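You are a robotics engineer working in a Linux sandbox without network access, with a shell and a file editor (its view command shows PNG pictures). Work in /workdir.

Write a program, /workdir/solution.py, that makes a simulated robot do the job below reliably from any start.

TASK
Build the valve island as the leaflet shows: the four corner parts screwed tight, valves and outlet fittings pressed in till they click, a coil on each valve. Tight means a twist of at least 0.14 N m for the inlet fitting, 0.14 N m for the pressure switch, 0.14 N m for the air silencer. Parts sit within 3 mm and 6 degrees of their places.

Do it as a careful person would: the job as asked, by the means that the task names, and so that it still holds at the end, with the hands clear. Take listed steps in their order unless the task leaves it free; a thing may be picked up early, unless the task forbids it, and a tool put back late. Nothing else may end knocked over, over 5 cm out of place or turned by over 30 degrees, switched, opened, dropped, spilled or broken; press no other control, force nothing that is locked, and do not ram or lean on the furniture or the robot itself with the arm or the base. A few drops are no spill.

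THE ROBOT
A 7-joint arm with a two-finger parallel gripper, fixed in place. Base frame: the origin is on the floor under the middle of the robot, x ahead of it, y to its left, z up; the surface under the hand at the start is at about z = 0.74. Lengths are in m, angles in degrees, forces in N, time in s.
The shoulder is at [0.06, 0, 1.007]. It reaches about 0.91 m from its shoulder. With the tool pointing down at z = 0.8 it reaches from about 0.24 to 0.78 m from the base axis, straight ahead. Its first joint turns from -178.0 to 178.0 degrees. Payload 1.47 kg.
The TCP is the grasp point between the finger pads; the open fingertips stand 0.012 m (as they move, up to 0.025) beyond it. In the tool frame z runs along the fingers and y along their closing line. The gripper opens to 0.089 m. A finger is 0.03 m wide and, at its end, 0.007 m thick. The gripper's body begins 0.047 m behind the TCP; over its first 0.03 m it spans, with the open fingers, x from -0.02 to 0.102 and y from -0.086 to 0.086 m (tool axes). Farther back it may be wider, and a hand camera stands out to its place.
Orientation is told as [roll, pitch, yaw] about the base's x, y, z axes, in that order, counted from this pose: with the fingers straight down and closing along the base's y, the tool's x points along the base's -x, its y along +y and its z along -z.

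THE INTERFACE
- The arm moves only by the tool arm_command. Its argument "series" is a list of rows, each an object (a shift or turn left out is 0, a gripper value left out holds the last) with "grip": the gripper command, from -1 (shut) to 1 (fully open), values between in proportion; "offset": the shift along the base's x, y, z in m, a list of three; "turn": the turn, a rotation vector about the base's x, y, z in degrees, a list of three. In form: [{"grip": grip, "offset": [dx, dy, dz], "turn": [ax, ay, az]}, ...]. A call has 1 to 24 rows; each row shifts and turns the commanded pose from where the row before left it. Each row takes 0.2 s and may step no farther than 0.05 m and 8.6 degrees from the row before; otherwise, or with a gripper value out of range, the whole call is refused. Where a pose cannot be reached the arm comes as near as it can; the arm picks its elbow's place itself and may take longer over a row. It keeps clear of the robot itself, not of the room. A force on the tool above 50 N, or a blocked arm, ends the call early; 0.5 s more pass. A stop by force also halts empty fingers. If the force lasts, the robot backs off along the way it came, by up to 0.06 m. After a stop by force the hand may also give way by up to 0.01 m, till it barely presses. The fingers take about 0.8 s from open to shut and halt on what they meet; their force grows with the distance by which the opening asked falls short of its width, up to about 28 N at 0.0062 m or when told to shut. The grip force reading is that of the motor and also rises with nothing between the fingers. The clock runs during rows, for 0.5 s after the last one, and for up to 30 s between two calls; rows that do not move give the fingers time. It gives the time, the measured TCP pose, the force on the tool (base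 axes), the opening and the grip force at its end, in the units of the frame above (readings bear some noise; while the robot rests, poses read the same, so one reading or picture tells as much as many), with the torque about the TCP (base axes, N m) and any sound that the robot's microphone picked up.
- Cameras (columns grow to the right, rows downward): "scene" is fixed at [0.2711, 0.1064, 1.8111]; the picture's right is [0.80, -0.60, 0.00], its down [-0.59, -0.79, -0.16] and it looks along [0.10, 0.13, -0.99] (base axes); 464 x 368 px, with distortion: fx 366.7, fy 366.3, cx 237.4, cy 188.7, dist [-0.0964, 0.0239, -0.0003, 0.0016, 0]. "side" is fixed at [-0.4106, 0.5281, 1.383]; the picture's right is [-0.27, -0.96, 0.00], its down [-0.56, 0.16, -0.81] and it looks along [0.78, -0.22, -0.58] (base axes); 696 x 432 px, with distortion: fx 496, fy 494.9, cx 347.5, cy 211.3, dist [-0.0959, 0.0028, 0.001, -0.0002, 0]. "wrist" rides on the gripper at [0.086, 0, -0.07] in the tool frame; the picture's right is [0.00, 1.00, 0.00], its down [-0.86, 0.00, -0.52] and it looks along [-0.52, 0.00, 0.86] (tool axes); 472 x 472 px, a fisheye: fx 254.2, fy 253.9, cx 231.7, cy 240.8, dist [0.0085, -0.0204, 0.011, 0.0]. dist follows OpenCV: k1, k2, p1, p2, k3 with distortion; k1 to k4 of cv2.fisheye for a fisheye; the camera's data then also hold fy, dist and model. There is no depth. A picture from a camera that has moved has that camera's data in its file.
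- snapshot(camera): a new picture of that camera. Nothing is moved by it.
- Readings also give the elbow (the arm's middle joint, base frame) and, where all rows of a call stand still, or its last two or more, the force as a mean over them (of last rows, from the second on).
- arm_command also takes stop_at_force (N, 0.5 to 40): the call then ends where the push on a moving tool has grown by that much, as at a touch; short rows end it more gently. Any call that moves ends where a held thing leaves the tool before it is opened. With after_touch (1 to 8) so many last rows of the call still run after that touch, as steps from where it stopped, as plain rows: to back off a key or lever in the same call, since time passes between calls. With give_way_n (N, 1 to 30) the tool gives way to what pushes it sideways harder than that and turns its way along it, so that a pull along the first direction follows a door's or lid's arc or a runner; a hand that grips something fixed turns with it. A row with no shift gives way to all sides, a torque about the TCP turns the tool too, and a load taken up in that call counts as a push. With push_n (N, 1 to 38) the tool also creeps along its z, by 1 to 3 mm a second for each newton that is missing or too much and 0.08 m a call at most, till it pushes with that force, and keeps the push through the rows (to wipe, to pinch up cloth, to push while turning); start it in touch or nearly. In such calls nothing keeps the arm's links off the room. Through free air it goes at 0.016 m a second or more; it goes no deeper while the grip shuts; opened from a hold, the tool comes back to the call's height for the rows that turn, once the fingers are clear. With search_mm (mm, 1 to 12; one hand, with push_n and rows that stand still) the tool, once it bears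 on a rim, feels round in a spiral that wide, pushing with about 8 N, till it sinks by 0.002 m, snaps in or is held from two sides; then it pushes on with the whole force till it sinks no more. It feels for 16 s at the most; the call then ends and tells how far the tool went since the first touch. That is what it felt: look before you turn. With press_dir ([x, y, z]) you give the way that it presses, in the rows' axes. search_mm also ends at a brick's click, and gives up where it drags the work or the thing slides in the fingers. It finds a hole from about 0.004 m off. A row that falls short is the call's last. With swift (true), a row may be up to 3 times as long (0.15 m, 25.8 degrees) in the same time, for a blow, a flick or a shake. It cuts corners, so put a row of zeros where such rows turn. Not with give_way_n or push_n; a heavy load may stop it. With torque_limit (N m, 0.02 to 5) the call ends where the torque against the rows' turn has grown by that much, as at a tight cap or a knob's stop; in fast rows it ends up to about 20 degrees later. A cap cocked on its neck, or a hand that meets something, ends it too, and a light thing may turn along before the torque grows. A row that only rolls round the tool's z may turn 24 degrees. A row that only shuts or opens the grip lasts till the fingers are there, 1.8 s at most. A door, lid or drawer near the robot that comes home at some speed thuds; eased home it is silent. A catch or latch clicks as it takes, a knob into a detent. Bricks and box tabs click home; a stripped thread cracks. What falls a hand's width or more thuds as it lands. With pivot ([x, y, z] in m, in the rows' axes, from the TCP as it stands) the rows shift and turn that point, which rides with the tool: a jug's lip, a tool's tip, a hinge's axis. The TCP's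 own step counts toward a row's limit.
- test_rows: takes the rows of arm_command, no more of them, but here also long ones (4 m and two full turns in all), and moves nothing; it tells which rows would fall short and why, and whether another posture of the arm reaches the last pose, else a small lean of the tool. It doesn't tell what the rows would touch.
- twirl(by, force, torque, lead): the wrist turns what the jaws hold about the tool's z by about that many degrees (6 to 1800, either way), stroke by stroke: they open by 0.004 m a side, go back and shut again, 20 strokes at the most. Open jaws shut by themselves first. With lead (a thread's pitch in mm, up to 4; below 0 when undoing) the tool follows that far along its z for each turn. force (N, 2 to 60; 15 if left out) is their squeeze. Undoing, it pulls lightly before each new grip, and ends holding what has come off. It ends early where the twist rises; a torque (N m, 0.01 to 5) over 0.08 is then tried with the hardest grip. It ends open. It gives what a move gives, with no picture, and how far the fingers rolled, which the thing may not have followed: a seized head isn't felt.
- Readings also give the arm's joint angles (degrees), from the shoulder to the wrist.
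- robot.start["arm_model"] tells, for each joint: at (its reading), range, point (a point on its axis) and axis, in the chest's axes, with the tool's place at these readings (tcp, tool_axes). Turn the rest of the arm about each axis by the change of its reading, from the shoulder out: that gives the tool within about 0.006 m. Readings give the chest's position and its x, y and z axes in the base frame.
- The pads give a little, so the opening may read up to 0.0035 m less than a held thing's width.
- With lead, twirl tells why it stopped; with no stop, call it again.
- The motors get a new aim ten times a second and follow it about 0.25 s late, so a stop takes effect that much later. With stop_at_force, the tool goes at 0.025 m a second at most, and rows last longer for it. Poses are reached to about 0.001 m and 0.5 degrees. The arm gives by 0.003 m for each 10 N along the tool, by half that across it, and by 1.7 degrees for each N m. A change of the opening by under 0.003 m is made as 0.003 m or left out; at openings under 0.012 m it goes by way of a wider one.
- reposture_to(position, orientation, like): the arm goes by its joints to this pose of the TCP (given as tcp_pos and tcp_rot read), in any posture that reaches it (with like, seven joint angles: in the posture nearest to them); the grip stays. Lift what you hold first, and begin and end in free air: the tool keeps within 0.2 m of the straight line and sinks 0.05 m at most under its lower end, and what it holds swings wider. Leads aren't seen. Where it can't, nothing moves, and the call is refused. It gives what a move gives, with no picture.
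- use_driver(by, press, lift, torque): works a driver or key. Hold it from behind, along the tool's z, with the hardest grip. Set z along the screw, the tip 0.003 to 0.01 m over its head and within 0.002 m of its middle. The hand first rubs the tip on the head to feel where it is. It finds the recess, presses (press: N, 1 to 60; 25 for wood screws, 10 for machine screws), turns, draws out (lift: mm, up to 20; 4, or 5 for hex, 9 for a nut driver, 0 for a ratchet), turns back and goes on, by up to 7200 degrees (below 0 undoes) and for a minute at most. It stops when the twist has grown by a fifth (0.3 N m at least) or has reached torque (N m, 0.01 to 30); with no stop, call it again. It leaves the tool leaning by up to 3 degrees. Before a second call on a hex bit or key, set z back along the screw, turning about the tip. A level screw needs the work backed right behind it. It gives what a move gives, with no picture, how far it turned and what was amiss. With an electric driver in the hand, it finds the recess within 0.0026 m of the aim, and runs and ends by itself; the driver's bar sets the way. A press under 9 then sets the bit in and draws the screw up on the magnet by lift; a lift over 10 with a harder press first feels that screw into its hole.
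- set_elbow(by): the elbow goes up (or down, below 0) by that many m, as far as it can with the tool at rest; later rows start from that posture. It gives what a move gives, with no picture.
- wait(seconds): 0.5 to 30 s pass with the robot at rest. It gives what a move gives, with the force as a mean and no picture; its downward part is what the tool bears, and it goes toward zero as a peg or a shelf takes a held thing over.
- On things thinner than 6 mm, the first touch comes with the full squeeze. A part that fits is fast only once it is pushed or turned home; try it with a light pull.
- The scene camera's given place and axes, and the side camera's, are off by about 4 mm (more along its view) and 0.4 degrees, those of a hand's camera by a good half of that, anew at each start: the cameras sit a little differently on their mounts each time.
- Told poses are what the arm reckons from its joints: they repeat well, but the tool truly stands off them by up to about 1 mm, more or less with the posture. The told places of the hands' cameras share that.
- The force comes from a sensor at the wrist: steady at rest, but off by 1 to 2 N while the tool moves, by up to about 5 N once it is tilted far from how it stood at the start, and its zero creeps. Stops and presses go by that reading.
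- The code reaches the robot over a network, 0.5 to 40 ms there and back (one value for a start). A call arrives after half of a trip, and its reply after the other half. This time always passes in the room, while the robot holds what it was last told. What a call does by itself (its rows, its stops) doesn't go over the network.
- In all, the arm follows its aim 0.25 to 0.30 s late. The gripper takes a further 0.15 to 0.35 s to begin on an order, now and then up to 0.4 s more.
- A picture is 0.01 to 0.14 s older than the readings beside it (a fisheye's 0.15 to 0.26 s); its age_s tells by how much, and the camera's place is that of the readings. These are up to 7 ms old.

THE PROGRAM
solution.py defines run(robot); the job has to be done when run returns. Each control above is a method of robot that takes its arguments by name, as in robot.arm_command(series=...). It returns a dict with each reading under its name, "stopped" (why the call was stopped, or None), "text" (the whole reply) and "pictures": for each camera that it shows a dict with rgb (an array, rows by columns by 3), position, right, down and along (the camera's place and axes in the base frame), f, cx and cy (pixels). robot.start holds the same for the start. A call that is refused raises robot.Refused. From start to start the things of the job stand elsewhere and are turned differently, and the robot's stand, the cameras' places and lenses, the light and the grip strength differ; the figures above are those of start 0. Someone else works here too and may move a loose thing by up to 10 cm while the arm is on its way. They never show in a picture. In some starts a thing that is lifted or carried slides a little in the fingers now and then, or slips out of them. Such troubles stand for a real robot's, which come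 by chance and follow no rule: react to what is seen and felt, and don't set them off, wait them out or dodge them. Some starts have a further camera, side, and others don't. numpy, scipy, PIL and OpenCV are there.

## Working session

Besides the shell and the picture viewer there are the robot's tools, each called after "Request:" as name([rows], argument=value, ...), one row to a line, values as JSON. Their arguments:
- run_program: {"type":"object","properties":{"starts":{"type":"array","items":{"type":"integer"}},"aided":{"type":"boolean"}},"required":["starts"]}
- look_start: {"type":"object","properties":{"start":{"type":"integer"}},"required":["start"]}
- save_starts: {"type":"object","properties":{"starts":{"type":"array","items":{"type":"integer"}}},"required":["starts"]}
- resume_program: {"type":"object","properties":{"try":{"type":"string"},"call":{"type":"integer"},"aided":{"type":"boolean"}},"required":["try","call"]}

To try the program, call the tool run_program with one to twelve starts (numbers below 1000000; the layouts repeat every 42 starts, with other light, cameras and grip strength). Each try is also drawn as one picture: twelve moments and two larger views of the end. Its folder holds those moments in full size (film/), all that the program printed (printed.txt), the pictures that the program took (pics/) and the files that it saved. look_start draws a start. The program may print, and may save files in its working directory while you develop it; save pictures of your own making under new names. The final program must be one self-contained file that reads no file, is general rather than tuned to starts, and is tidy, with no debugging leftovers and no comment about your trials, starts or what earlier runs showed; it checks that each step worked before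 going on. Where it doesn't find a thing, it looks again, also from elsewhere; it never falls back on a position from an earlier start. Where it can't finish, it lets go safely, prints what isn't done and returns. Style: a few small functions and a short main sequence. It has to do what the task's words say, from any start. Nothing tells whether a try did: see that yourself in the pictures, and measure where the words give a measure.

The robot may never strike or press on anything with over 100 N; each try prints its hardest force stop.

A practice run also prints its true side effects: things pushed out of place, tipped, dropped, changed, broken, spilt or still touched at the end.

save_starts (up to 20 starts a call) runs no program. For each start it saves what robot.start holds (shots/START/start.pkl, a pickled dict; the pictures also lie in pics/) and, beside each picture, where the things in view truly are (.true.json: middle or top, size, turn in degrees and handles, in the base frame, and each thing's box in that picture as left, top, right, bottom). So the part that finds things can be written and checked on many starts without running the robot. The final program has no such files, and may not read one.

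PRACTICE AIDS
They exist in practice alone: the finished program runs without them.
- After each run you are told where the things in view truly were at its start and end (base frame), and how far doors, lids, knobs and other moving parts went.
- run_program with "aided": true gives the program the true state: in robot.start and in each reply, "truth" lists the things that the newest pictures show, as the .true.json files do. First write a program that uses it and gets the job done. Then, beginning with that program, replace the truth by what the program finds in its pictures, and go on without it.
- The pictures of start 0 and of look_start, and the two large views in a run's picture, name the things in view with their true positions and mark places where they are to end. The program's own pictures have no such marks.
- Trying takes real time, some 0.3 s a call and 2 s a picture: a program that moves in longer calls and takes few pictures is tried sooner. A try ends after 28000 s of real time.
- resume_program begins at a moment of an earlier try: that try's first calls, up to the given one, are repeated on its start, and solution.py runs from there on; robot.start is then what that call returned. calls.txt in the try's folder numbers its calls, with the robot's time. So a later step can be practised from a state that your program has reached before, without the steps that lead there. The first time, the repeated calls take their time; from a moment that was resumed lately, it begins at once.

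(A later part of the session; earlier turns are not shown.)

```bash
cd /workdir; cat runs/011_start0/printed.txt | cut -c1-400 | head -70; cat solution.py; cat mo.py
```

```text
blue (0, 0) touch t 17.9 z 0.8033 [ 0.1 -0.4] F [-0.2, -0.2, 0.4] w 0.014 stopped in row 9: the force on the tool changed by as much a []
    push t 20.4 z 0.8006 [-0.5 -0.1] F [-0.1, -0.2, -2.0] w 0.014 stopped in row 10: the force on the tool changed by as much  ['heard: snap']
    rest t 21.4 z 0.8006  F [-0.5, -0.5, -2.7] w 0.014  []
blue (1, 0) touch t 36.8 z 0.809 [1.1 0. ] F [-0.8, 0.2, 0.3] w 0.014 stopped in row 6: the force on the tool changed by as much a []
    push t 39.7 z 0.8021 [ 0.6 -0.4] F [-1.2, 1.4, 0.6] w 0.014 stopped in row 11: the force on the tool changed by as much  []
    rest t 40.7 z 0.8021  F [-0.6, 3.0, -0.4] w 0.014  []
blue (0, 1.5) touch t 56.1 z 0.8068 [0.9 1. ] F [2.0, 2.2, -1.0] w 0.014 stopped in row 6: the force on the tool changed by as much a []
    search t 73.6 z 0.8016 [-0.3 -1.6] F [-4.6, 0.0, 4.5] w 0.014  ['the tool went since the first touch: [0.0015, 0.0019, -0.0004]']
    rest t 74.7 z 0.8016  F [-4.4, 0.2, 4.2] w 0.014  []
blue (-2.5, 0) touch t 92.1 z 0.8087 [-0.4 -1.4] F [-0.3, 0.0, -0.1] w 0.014 stopped in row 5: the force on the tool changed by as much a []
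    search t 98.3 z 0.8003 [1.8 1.1] F [-0.3, -1.0, 3.2] w 0.014 stopped in row 2: it sank and bears again, or is held from t ['the tool went since the first touch: [-0.0011, -0.0036, -0.0083]']
    rest t 99.3 z 0.8003  F [-0.1, -0.6, 2.9] w 0.014  []
valve (0, 0) touch t 116.2 z 0.8194 [-0.8 -0.4] F [-1.6, -0.9, 0.7] w 0.0219 stopped in row 4: the force on the tool changed by as much a []
    push t 118.7 z 0.8184 [-0.5 -1.7] F [-1.4, -0.7, 1.0] w 0.0224 stopped in row 10: the force on the tool changed by as much  []
    rest t 119.7 z 0.8184  F [-1.0, -0.8, 0.3] w 0.0224  []
valve (1.5, 0) touch t 136.3 z 0.8364 [ 1.4 -3.7] F [-0.1, -0.1, -0.8] w 0.0219 stopped in row 3: the force on the tool changed by as much a []
    search t 153.5 z 0.8356 [-0.5 -5.7] F [-0.8, -0.6, 7.1] w 0.0219  ['the tool went since the first touch: [-0.0004, 0.0016, 0.0]']
    rest t 154.5 z 0.8355  F [-0.8, -0.8, 7.1] w 0.0219  []
valve (0, 1.5) touch t 173.4 z 0.8333 [-1.2 -9.1] F [-0.2, -0.4, -1.0] w 0.0219 stopped in row 4: the force on the tool changed by as much a []
    search t 191.5 z 0.816 [ -1.2 -10.1] F [-1.3, -2.8, 8.2] w 0.0219  ['the tool went since the first touch: [0.0004, 0.0, -0.0003]']
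    rest t 192.5 z 0.816  F [-1.4, -2.8, 8.4] w 0.0219  []
coil (0, 0) touch t 209.6 z 0.8407 [-0.3 -1.2] F [-0.2, -0.2, -0.4] w 0.0224  []
    push t 212.3 z 0.8203 [ 0.3 -1.8] F [-0.3, -0.2, -0.3] w 0.0224  []
    rest t 213.4 z 0.8206  F [-0.2, -0.2, -0.3] w 0.0224  []
coil (1.5, 0) touch t 229.5 z 0.8411 [ 1.7 -1.9] F [-0.2, -0.5, -0.5] w 0.0232  []
    push t 232.2 z 0.8216 [ 1.6 -1.9] F [0.0, -0.4, -0.5] w 0.0232  []
    rest t 233.2 z 0.8214  F [0.1, -0.4, -0.4] w 0.0232  []
coil (0, 2.5) touch t 248.2 z 0.8644 [0.9 1.5] F [0.0, -0.9, 0.9] w 0.0235 stopped in row 3: the force on the tool changed by as much a []
    search t 265.3 z 0.8639 [-1.5 -0.2] F [-0.6, -0.4, 8.2] w 0.0235  ['the tool went since the first touch: [-0.0029, -0.0008, -0.0005]']
    rest t 266.3 z 0.8639  F [-0.5, -0.4, 8.2] w 0.0235  []
sil (1.5, 0) touch t 283.7 z 0.8209 [0.2 0.5] F [0.1, -0.1, -0.1] w 0.0213 stopped in row 6: the force on the tool changed by as much a []
    search t 290.8 z 0.8207 [-0.2  0.2] F [0.2, -0.3, 0.2] w 0.0213 stopped in row 2: it sank and bears again, or is held from t ['the tool went since the first touch: [-0.0005, 0.0001, -0.0001]']
twirl t 361.4 z 0.8152 [0.3 0.2] F [0.0, -0.2, 0.0] w 0.0321 the twist at the wrist rose to the torque asked for ['fingers rolled: 1031.0', 'strokes: 8', 'stopped: the twist at the wrist rose to the torque asked for']
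twirl again t 373.6 z 0.8152 [0.1 0.1] F [0.0, -0.4, 0.0] w 0.0321 the twist at the wrist rose to the torque asked for ['fingers rolled: 1.0', 'strokes: 2', 'stopped: the twist at the wrist rose to the torque asked for']
    rest t 374.6 z 0.8153  F [-0.1, -0.3, 0.1] w 0.0321  []
inlet (0, -1.5) touch t 390.2 z 0.8165 [-0.3 -0.4] F [0.2, -1.0, 0.3] w 0.0208 stopped in row 6: the force on the tool changed by as much a []
    search t 396.4 z 0.8163 [-0.8 -0.3] F [0.4, -0.9, 0.3] w 0.0208 stopped in row 2: it sank and bears again, or is held from t ['the tool went since the first touch: [-0.0003, -0.0004, -0.0002]']
twirl t 468.7 z 0.8146 [0.7 1. ] F [0.0, -0.4, 0.1] w 0.0321  ['fingers rolled: 1024.0', 'strokes: 8']
twirl t 481.4 z 0.8145 [1.  0.8] F [0.1, -0.5, 0.1] w 0.0321 the twist at the wrist rose to the torque asked for ['fingers rolled: 34.0', 'strokes: 2', 'stopped: the twist at the wrist rose to the torque asked for']
twirl again t 494.1 z 0.8144 [1.5 0.7] F [-0.1, -0.4, -0.1] w 0.0321 the twist at the wrist rose to the torque asked for ['fingers rolled: 11.0', 'strokes: 2', 'stopped: the twist at the wrist rose to the torque asked for']
    rest t 495.1 z 0.8143  F [-0.1, -0.3, 0.0] w 0.0321  []
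import sys; sys.path.insert(0,'/workdir')
from mo import *
def run(robot):
    A=Arm(robot); A.verbose=False
    uv=lambda u,v,z: Rz(-45)@np.array([u,v,z])
    M=lambda x,y,z: Rz(-147.9)@np.array([x,y,z])+[.3789,.3478,0]
    def log(tag,tgt=None):
        r=A.r; extra=[l for l in r['text'].split('\n') if not l.startswith(('t:','tcp_','contact_f','ft_t','width','gripper_f','joint ang','elbow','chest','joints allow','mean force','stops so','stopped in'))]
        print(tag,'t',r['t'],'z',r['tcp_pos'][2],'' if tgt is None else np.round(rot_of(r['tcp_rot']).T@(np.array(r['tcp_pos'])-tgt)*1e3,1)[:2],'F',r['contact_force'],'w',r['width'],r['stopped'] and r['stopped'][:60] or '',extra,flush=True)
    def pick(p,yaw):
        A.travel(p+[0,0,0.02],yaw,w=.04); A.move(p,stop_at_force=5); A.grip(0); A.by([0,0,.03])
    def insert(name,p,yaw,o,F,search=4,dyaw=0):
        t=p+tool(yaw)@[o[0]*1e-3,o[1]*1e-3,0]
        A.travel(t+[0,0,.004],yaw+dyaw); A.by([0,0,-.02],stop_at_force=3,step=.002); log(f'{name} {o} touch',p)
        if search:
            A.r=robot.arm_command(series=[{}]*2,push_n=F,search_mm=search); A.sync(); log('    search',p)
        else:
            A.by([0,0,-.02],stop_at_force=F,step=.002); log('    push',p)
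    def leave(name):
        A.wait(); log('    rest'); A.grip(.035); A.by([0,0,.05],rest=2); A.snap(name)
    for k,(o,s) in enumerate((((0,0),0),((1,0),0),((0,1.5),4),((-2.5,0),4))):
        pick(uv(.24+.06*k,.457,0.790),135); insert('blue',M(-.063+.042*k,-.052,.790+.011+.009),122,o,25,s); leave(f'blue{k}')
    for k,(u,x,o,s,dy) in enumerate(((-.18,.063,(0,0),0,0),(-.30,.021,(1.5,0),4,0),(-.36,-.063,(0,1.5),4,2))):
        pick(uv(u,.602,0.800),225); insert('valve',M(x,0,.8+.011+.009),122,o,30,s,dy); leave(f'valve{k}')
    for k,(c,x,o,s) in enumerate((([.225,.526],.063,(0,0),0),([.183,.433],.021,(1.5,0),0),([.128,.465],-.063,(0,2.5),4))):
        pick(np.array([*c,.788]),135); insert('coil',M(x,.012,.788+.011+.06),212,o,10,s); leave(f'coil{k}')
    for name,s,d,o in (('sil',uv(.42,.617,0.81),M(.113,.04,.81+.02),(1.5,0)),('inlet',uv(.24,.617,0.80),M(-.113,-.04,.80+.02),(0,-1.5))):
        pick(s,135); insert(name,d,212,o,10); A.snap(name+'_in')
        for k in range(3):
            A.r=robot.twirl(by=1800,force=20,torque=0.2,lead=1.0); A.sync(); log('twirl',d)
            if A.r['stopped']: break
        A.r=robot.twirl(by=90,force=30,torque=0.25,lead=1.0); A.sync(); log('twirl again',d)
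        leave(name)
    A.above(M(0,0,.767)+tool(122)@[.07,0,0],.22,122,'end')
import numpy as np, time, os, pickle, cv2, json
from scipy.spatial.transform import Rotation as Rot
R0=np.diag([-1.,1,-1])
def rot_of(rpy): return Rot.from_euler('xyz',rpy,degrees=True).as_matrix()@R0
def rpy_of(R): return Rot.from_matrix(R@R0).as_euler('xyz',degrees=True)
def Rz(a): return Rot.from_euler('z',a,degrees=True).as_matrix()
def Ry(a): return Rot.from_euler('y',a,degrees=True).as_matrix()
def Rx(a): return Rot.from_euler('x',a,degrees=True).as_matrix()
def tool(yaw,tilt=0): return Rz(yaw)@Ry(tilt)@R0   # tilt>0: camera side up
def g_of(w): return float(np.clip(2*w/0.0888-1,-1,1))
class Arm:
    def __init__(s,robot):
        s.robot=robot; s.r=robot.start; s.p=np.array(s.r['tcp_pos']); s.R=rot_of(s.r['tcp_rot']); s.n=0; s.verbose=True
    def note(s,r,tag=''):
        s.r=r
        if s.verbose:
            extra=[l for l in r['text'].split('\n') if not l.startswith(('t:','tcp_','contact_f','ft_t','width','gripper_f','joint ang','elbow','chest','joints allow'))]
            print(tag,'t',r['t'],'p',r['tcp_pos'],'dp',np.round((np.array(r['tcp_pos'])-s.p)*1e3,1),'dR',np.round(Rot.from_matrix(rot_of(r['tcp_rot'])@s.R.T).as_rotvec(degrees=True),1),'F',r['contact_force'],'T',r['ft_torque'],'w',r['width'],r['gripper_force'],'q',np.round(r['joint angles']).astype(int),r['stopped'],extra,{k:v for k,v in r.items() if k not in ('stopped','text','t','tcp_pos','tcp_rot','contact_force','ft_torque','width','gripper_force','joint angles','elbow','chest position','chest axes','truth','pictures','arm_model','joints allow a turn about the tool\'s z of')} or '',flush=True)
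        return r
    def sync(s):
        s.p=np.array(s.r['tcp_pos']); s.R=rot_of(s.r['tcp_rot'])
    def move(s,p=None,R=None,w=None,step=0.045,turn=8,rest=0,tag='move',**kw):
        p=s.p if p is None else np.array(p,float); R=s.R if R is None else R
        d=p-s.p; v=Rot.from_matrix(R@s.R.T).as_rotvec(degrees=True)
        n=int(max(np.ceil(np.linalg.norm(d)/step),np.ceil(np.linalg.norm(v)/turn),1))
        row={'offset':[float(x) for x in d/n],'turn':[float(x) for x in v/n]}
        if w is not None: row['grip']=g_of(w)
        rows=[row]*n+[{}]*rest
        s.p,s.R=p,R
        while rows:
            r=s.robot.arm_command(series=rows[:24],**kw); rows=rows[24:]
            s.note(r,tag)
            if r['stopped']: s.sync(); break
        return r
    def by(s,d,**kw): return s.move(s.p+np.array(d),**kw)
    def grip(s,w): return s.note(s.robot.arm_command(series=[{'grip':g_of(w)}]),'grip')
    def wait(s,t=0.5): return s.note(s.robot.wait(seconds=t),'wait')
    def repost(s,p,R,like=None):
        kw={} if like is None else {'like':[float(x) for x in like]}
        r=s.robot.reposture_to(position=[float(x) for x in p],orientation=[float(x) for x in rpy_of(R)],**kw); s.p,s.R=np.array(p,float),R
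        return s.note(r,'repost')
    def snap(s,name,cam='wrist'):
        c=s.robot.snapshot(camera=cam)['pictures'][cam]
        os.makedirs('my',exist_ok=True)
        cv2.imwrite(f'my/{name}.png',c['rgb'][...,::-1])
        d={k:(v.tolist() if isinstance(v,np.ndarray) else v) for k,v in c.items() if k!='rgb'}
        d.update(tcp=s.r['tcp_pos'],rpy=s.r['tcp_rot'],width=s.r['width'],q=s.r['joint angles'])
        json.dump(d,open(f'my/{name}.json','w')); return c
    def look(s,target,az,el,dist,name,w=None):
        R=tool(az,el-58.84); al=R@np.array([-0.5174,0,0.8557])
        s.move(np.array(target)-al*dist-R@np.array([0.086,0,-0.07]),R,w,rest=3); return s.snap(name)

def rotm(v): return Rot.from_rotvec(v).as_matrix()
class Kin:
    def __init__(s,start):
        m=start['arm_model']; C=np.array(start['chest axes']).T; o=np.array(start['chest position'])
        s.at=np.radians(m['at']); s.lo,s.hi=np.radians(m['range']).T
        s.pt=np.array(m['point'])@C.T+o; ax=np.array(m['axis'])@C.T; s.ax=ax/np.linalg.norm(ax,axis=1)[:,None]
        s.p=C@m['tcp']+o; s.R=Rot.from_matrix(C@np.array(m['tool_axes']).T).as_matrix()
    def fk(s,q):
        q=np.atleast_2d(q); n=len(q); R=np.tile(np.eye(3),(n,1,1)); t=np.zeros((n,3)); P=[];Ax=[]
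        for j in range(7):
            P.append(R@s.pt[j]+t); Ax.append(R@s.ax[j])
            R=R@rotm((q[:,j]-s.at[j])[:,None]*s.ax[j]); t=P[-1]-R@s.pt[j]
        return R@s.p+t,R@s.R,np.stack(P,1),np.stack(Ax,1)
    def solve(s,p,R,q,iters=30):
        W=np.array([1,1,.25,1,1,1,1.])
        for i in range(iters):
            pp,RR,P,Ax=s.fk(q)
            e=np.hstack([p-pp,.3*Rot.from_matrix(R@RR.transpose(0,2,1)).as_rotvec()])
            J=np.concatenate([np.cross(Ax,pp[:,None]-P),.3*Ax],2).transpose(0,2,1)
            pull=np.zeros_like(q); 
            if i<iters-5: pull[:,2]=-.5*q[:,2]
            JW=J*W
            d=pull+(JW.transpose(0,2,1)@np.linalg.solve(JW@J.transpose(0,2,1)+1e-4*np.eye(6),e[...,None]-J@pull[...,None]))[...,0]
            q=q+d*np.minimum(1,.5/np.abs(d).max(1,keepdims=True).clip(1e-9))
            q[:,6]=(q[:,6]+np.pi)%(2*np.pi)-np.pi
        return q,np.linalg.norm(e,axis=1)
    def ik(s,p,R):
        w=p-.25*R[:,2]; az=np.arctan2(w[1],w[0]-.06)
        seeds=np.radians([[0,10,0,110,q5,60,0] for q5 in (0,60,-60)]); seeds[:,0]=az
        seeds[:,6]=(az-np.arctan2(R[1,0],R[0,0])+np.pi)%(2*np.pi)-np.pi
        q,e=s.solve(p,R,seeds)
        m=np.minimum(q-s.lo,s.hi-q).min(1)
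        cost=e*1e3+(m<np.radians(5))*10+np.abs(q[:,4])*.3+np.abs(q[:,2])
        k=np.argmin(cost)
        return np.degrees(q[k]) if cost[k]<5 else None
def goto(s,p,R,w=None):
    if not hasattr(s,'kin'): s.kin=Kin(s.robot.start)
    q=s.kin.ik(np.array(p,float),R)
    if q is None: raise RuntimeError(f'no ik {p} {rpy_of(R)}')
    if w is not None: s.grip(w)
    r=s.repost(p,R,q)
    if s.verbose: print('   planned',np.round(q).astype(int))
    if np.linalg.norm(np.array(r['tcp_pos'])-p)>.005: raise RuntimeError('not there')
    return r
Arm.goto=goto
def look(s,target,az,el,dist,name,roll=0):
    R=tool(az,el-58.84); al=R@np.array([-0.5174,0,0.8557]); R=rotm(al*np.radians(roll))@R
    s.goto(np.array(target)-al*dist-R@np.array([0.086,0,-0.07]),R); s.wait(); return s.snap(name)
Arm.look=look
def azim(p): return np.degrees(np.arctan2(p[1],p[0]-.06))
def yawtilt(R):
    y=R[:,1]; yaw=np.degrees(np.arctan2(-y[0],y[1])); z=Rz(-yaw)@R[:,2]
    return yaw,np.degrees(np.arctan2(-z[0],-z[2]))
def unwrap(yaw,p): return azim(p)+(yaw-azim(p))%360
def path(s,poses,w=None,rest=2,tag='path'):
    rows=[]
    for p,R in poses:
        d=p-s.p; v=Rot.from_matrix(R@s.R.T).as_rotvec(degrees=True)
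        n=int(max(np.ceil(np.linalg.norm(d)/.049),np.ceil(np.linalg.norm(v)/8.5),0))
        if n==0 : continue
        row={'offset':[float(x) for x in d/n],'turn':[float(x) for x in v/n]}
        if w is not None: row['grip']=g_of(w)
        rows+=[row]*n; s.p,s.R=p,R
    rows+=[{}]*rest
    while rows:
        r=s.robot.arm_command(series=rows[:24]); rows=rows[24:]
        s.note(r,tag)
        if r['stopped'] or 'out of reach' in r['text']: raise RuntimeError(r['text'])
def travel(s,p,yaw,tilt=0,w=None,safe=.9):
    p=np.array(p,float); y0,t0=yawtilt(s.R); y0=unwrap(y0,s.p); y1=unwrap(yaw,p)
    a=np.array([*s.p[:2],max(s.p[2],safe)]); b=np.array([*p[:2],max(p[2],safe)])
    poses=[(a,s.R),(a,tool(y0))]
    pol=lambda p:np.array([azim(p),np.hypot(p[0]-.06,p[1]),p[2]])
    A,B=pol(a),pol(b); n=int(max(abs(y1-y0)/8.2,(abs(np.radians(A[0]-B[0]))*max(A[1],B[1])+np.abs(A-B)[1:].sum())/.048))+1
    for k in range(1,n+1):
        az,r,z=A+(B-A)*k/n
        poses.append((np.array([.06+r*np.cos(np.radians(az)),r*np.sin(np.radians(az)),z]),tool(y0+(y1-y0)*k/n)))
    poses+=[(b,tool(yaw,tilt)),(p,tool(yaw,tilt))]
    path(s,poses,w,tag='travel')
Arm.travel=travel
def above(s,P,h,yaw,name,w=None):
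    s.travel(np.array(P)+[0,0,h]-tool(yaw)@[.086,0,-.07],yaw,w=w,safe=.86); return s.snap(name)
Arm.above=above
```

```bash
cd /workdir; cat mont.py; ls runs/011_start0 runs/011_start0/my; python3 mont.py v/a.png 4 1 runs/011_start0/my/{blue0,blue1,blue2,blue3,valve0,valve1,valve2,coil0,coil1,coil2,sil_in,end}.png; tail -30 runs/011_start0/printed.txt | cut -c1-200 | tail -3
```

```text
import cv2,sys,numpy as np
out=sys.argv[1]; cols=int(sys.argv[2]); sc=float(sys.argv[3]); fs=sys.argv[4:]
ims=[]
for f in fs:
    i=cv2.imread(f); i=cv2.resize(i,None,fx=sc,fy=sc,interpolation=cv2.INTER_CUBIC if sc>1 else cv2.INTER_AREA)
    cv2.putText(i,f.split('/')[-1][:-4],(5,20),0,0.6,(0,0,255),2); ims.append(i)
h=max(i.shape[0] for i in ims); w=max(i.shape[1] for i in ims)
rows=(len(ims)+cols-1)//cols
M=np.zeros((h*rows,w*cols,3),np.uint8)
for k,i in enumerate(ims): M[k//cols*h:k//cols*h+i.shape[0],k%cols*w:k%cols*w+i.shape[1]]=i
cv2.imwrite(out,M)
runs/011_start0:
calls.txt
film
film.png
my
pics
printed.txt
solution.py

runs/011_start0/my:
blue0.json
blue0.png
blue1.json
blue1.png
blue2.json
blue2.png
blue3.json
blue3.png
coil0.json
coil0.png
coil1.json
coil1.png
coil2.json
coil2.png
end.json
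end.png
inlet.json
inlet.png
inlet_in.json
inlet_in.png
sil.json
sil.png
sil_in.json
sil_in.png
valve0.json
valve0.png
valve1.json
valve1.png
valve2.json
valve2.png
twirl t 481.4 z 0.8145 [1.  0.8] F [0.1, -0.5, 0.1] w 0.0321 the twist at the wrist rose to the torque asked for ['fingers rolled: 34.0', 'strokes: 2', 'stopped: the twist at the wrist rose to the tor
twirl again t 494.1 z 0.8144 [1.5 0.7] F [-0.1, -0.4, -0.1] w 0.0321 the twist at the wrist rose to the torque asked for ['fingers rolled: 11.0', 'strokes: 2', 'stopped: the twist at the wrist rose to
    rest t 495.1 z 0.8143  F [-0.1, -0.3, 0.0] w 0.0321  []
```

View /workdir/v/a.png

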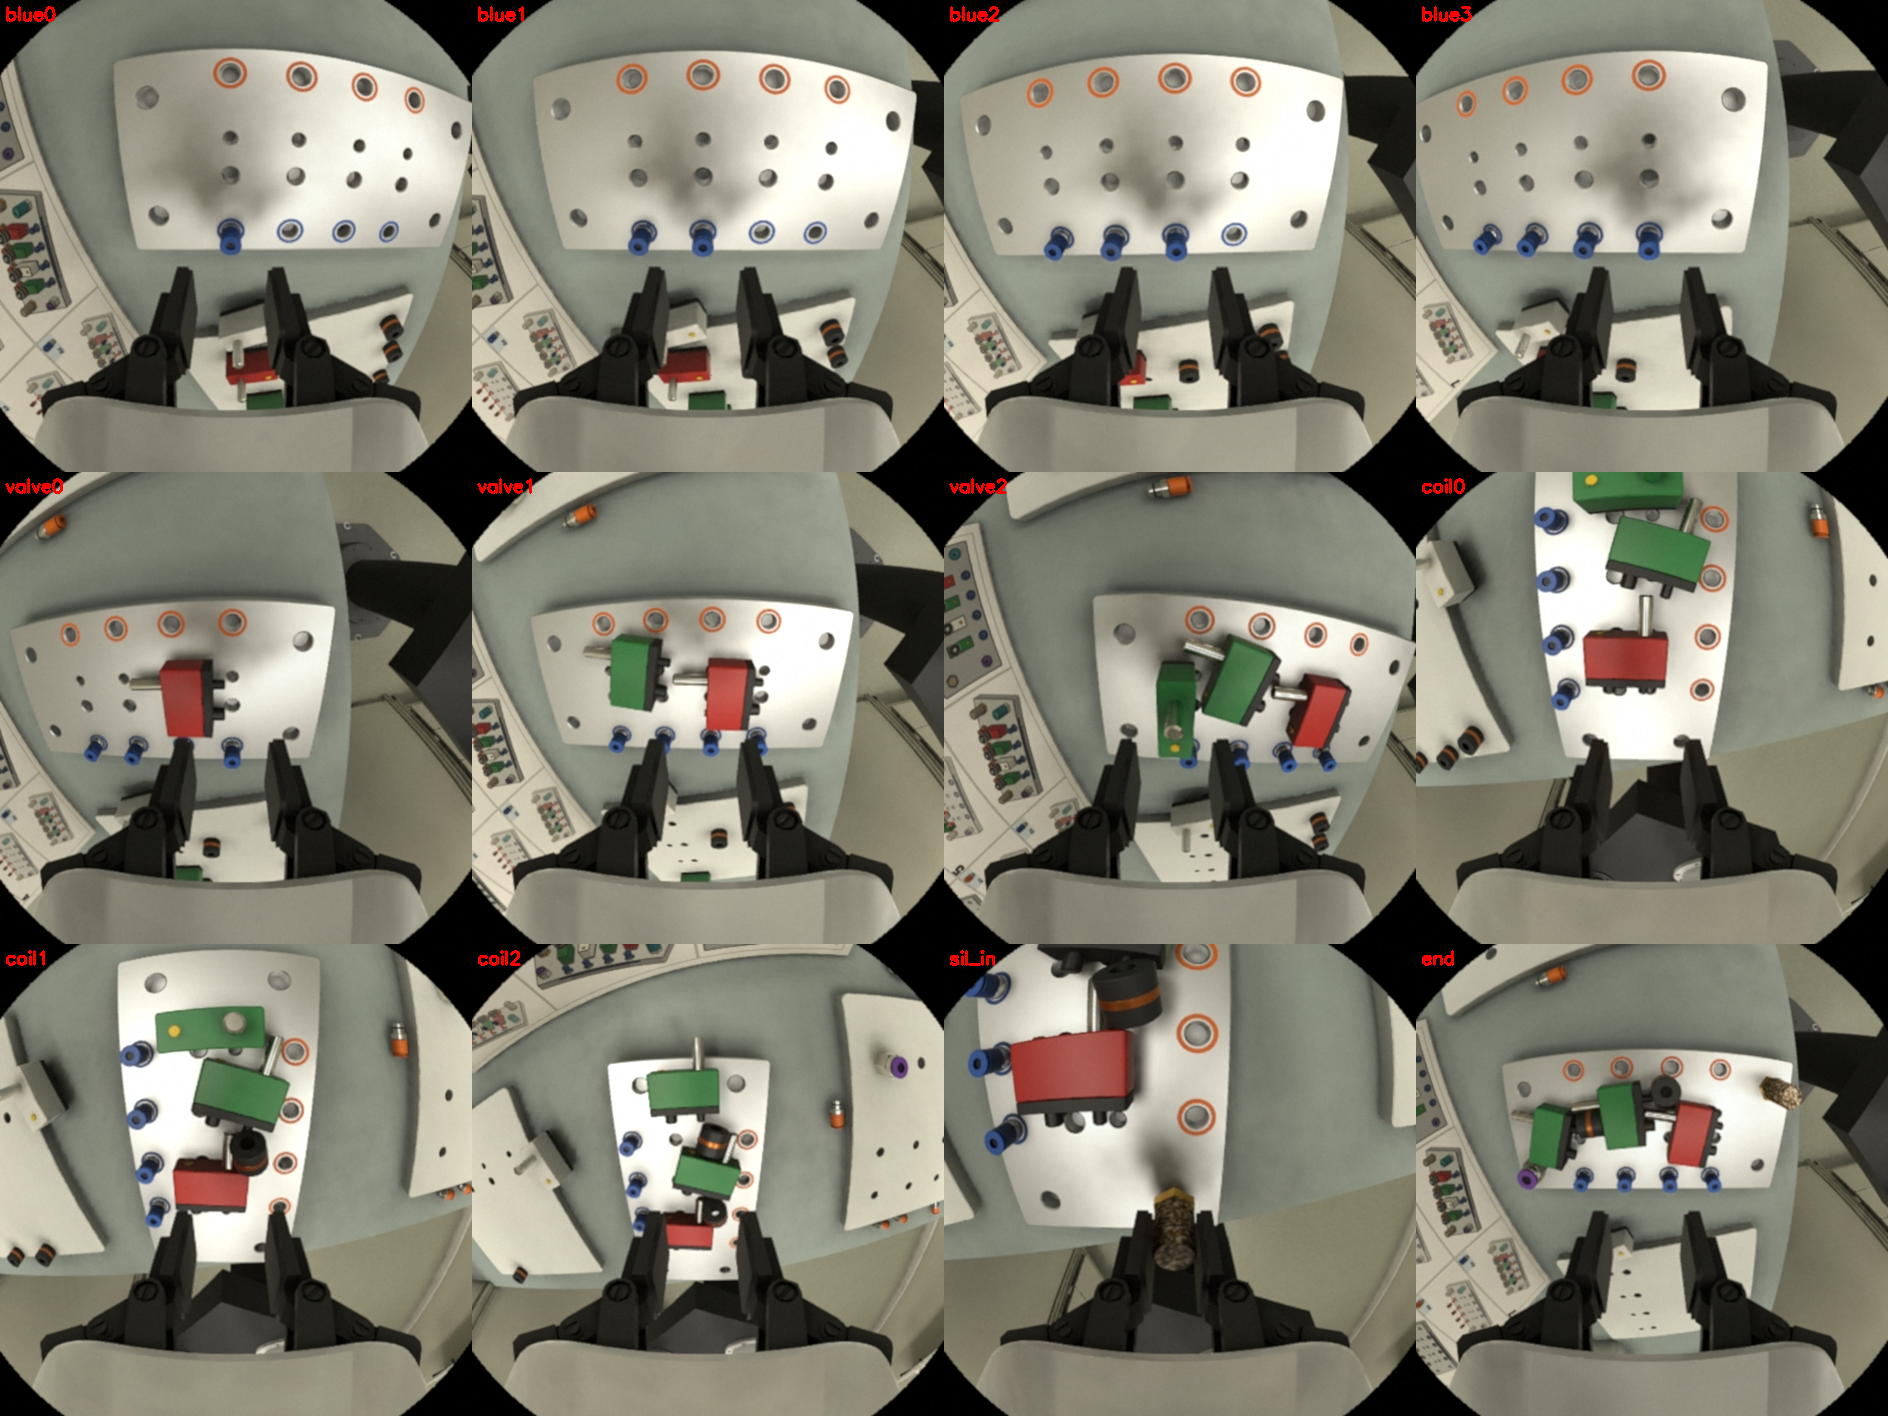

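```bash
cd /workdir; python3 mont.py v/a.png 4 1 $(for s in 0 1 2 3 4 5 6 7 8 9 10 11; do cp shots/$s/pics/000_scene.png v/s$s.png; echo v/s$s.png; done); python3 mont.py v/b.png 4 1 runs/009_start1/my/o{0,1,2,4}.png runs/009_start3/my/o{0,1,2,4}.png runs/009_start7/my/o{0,1,2,4}.png
```

```text
(no output)
```

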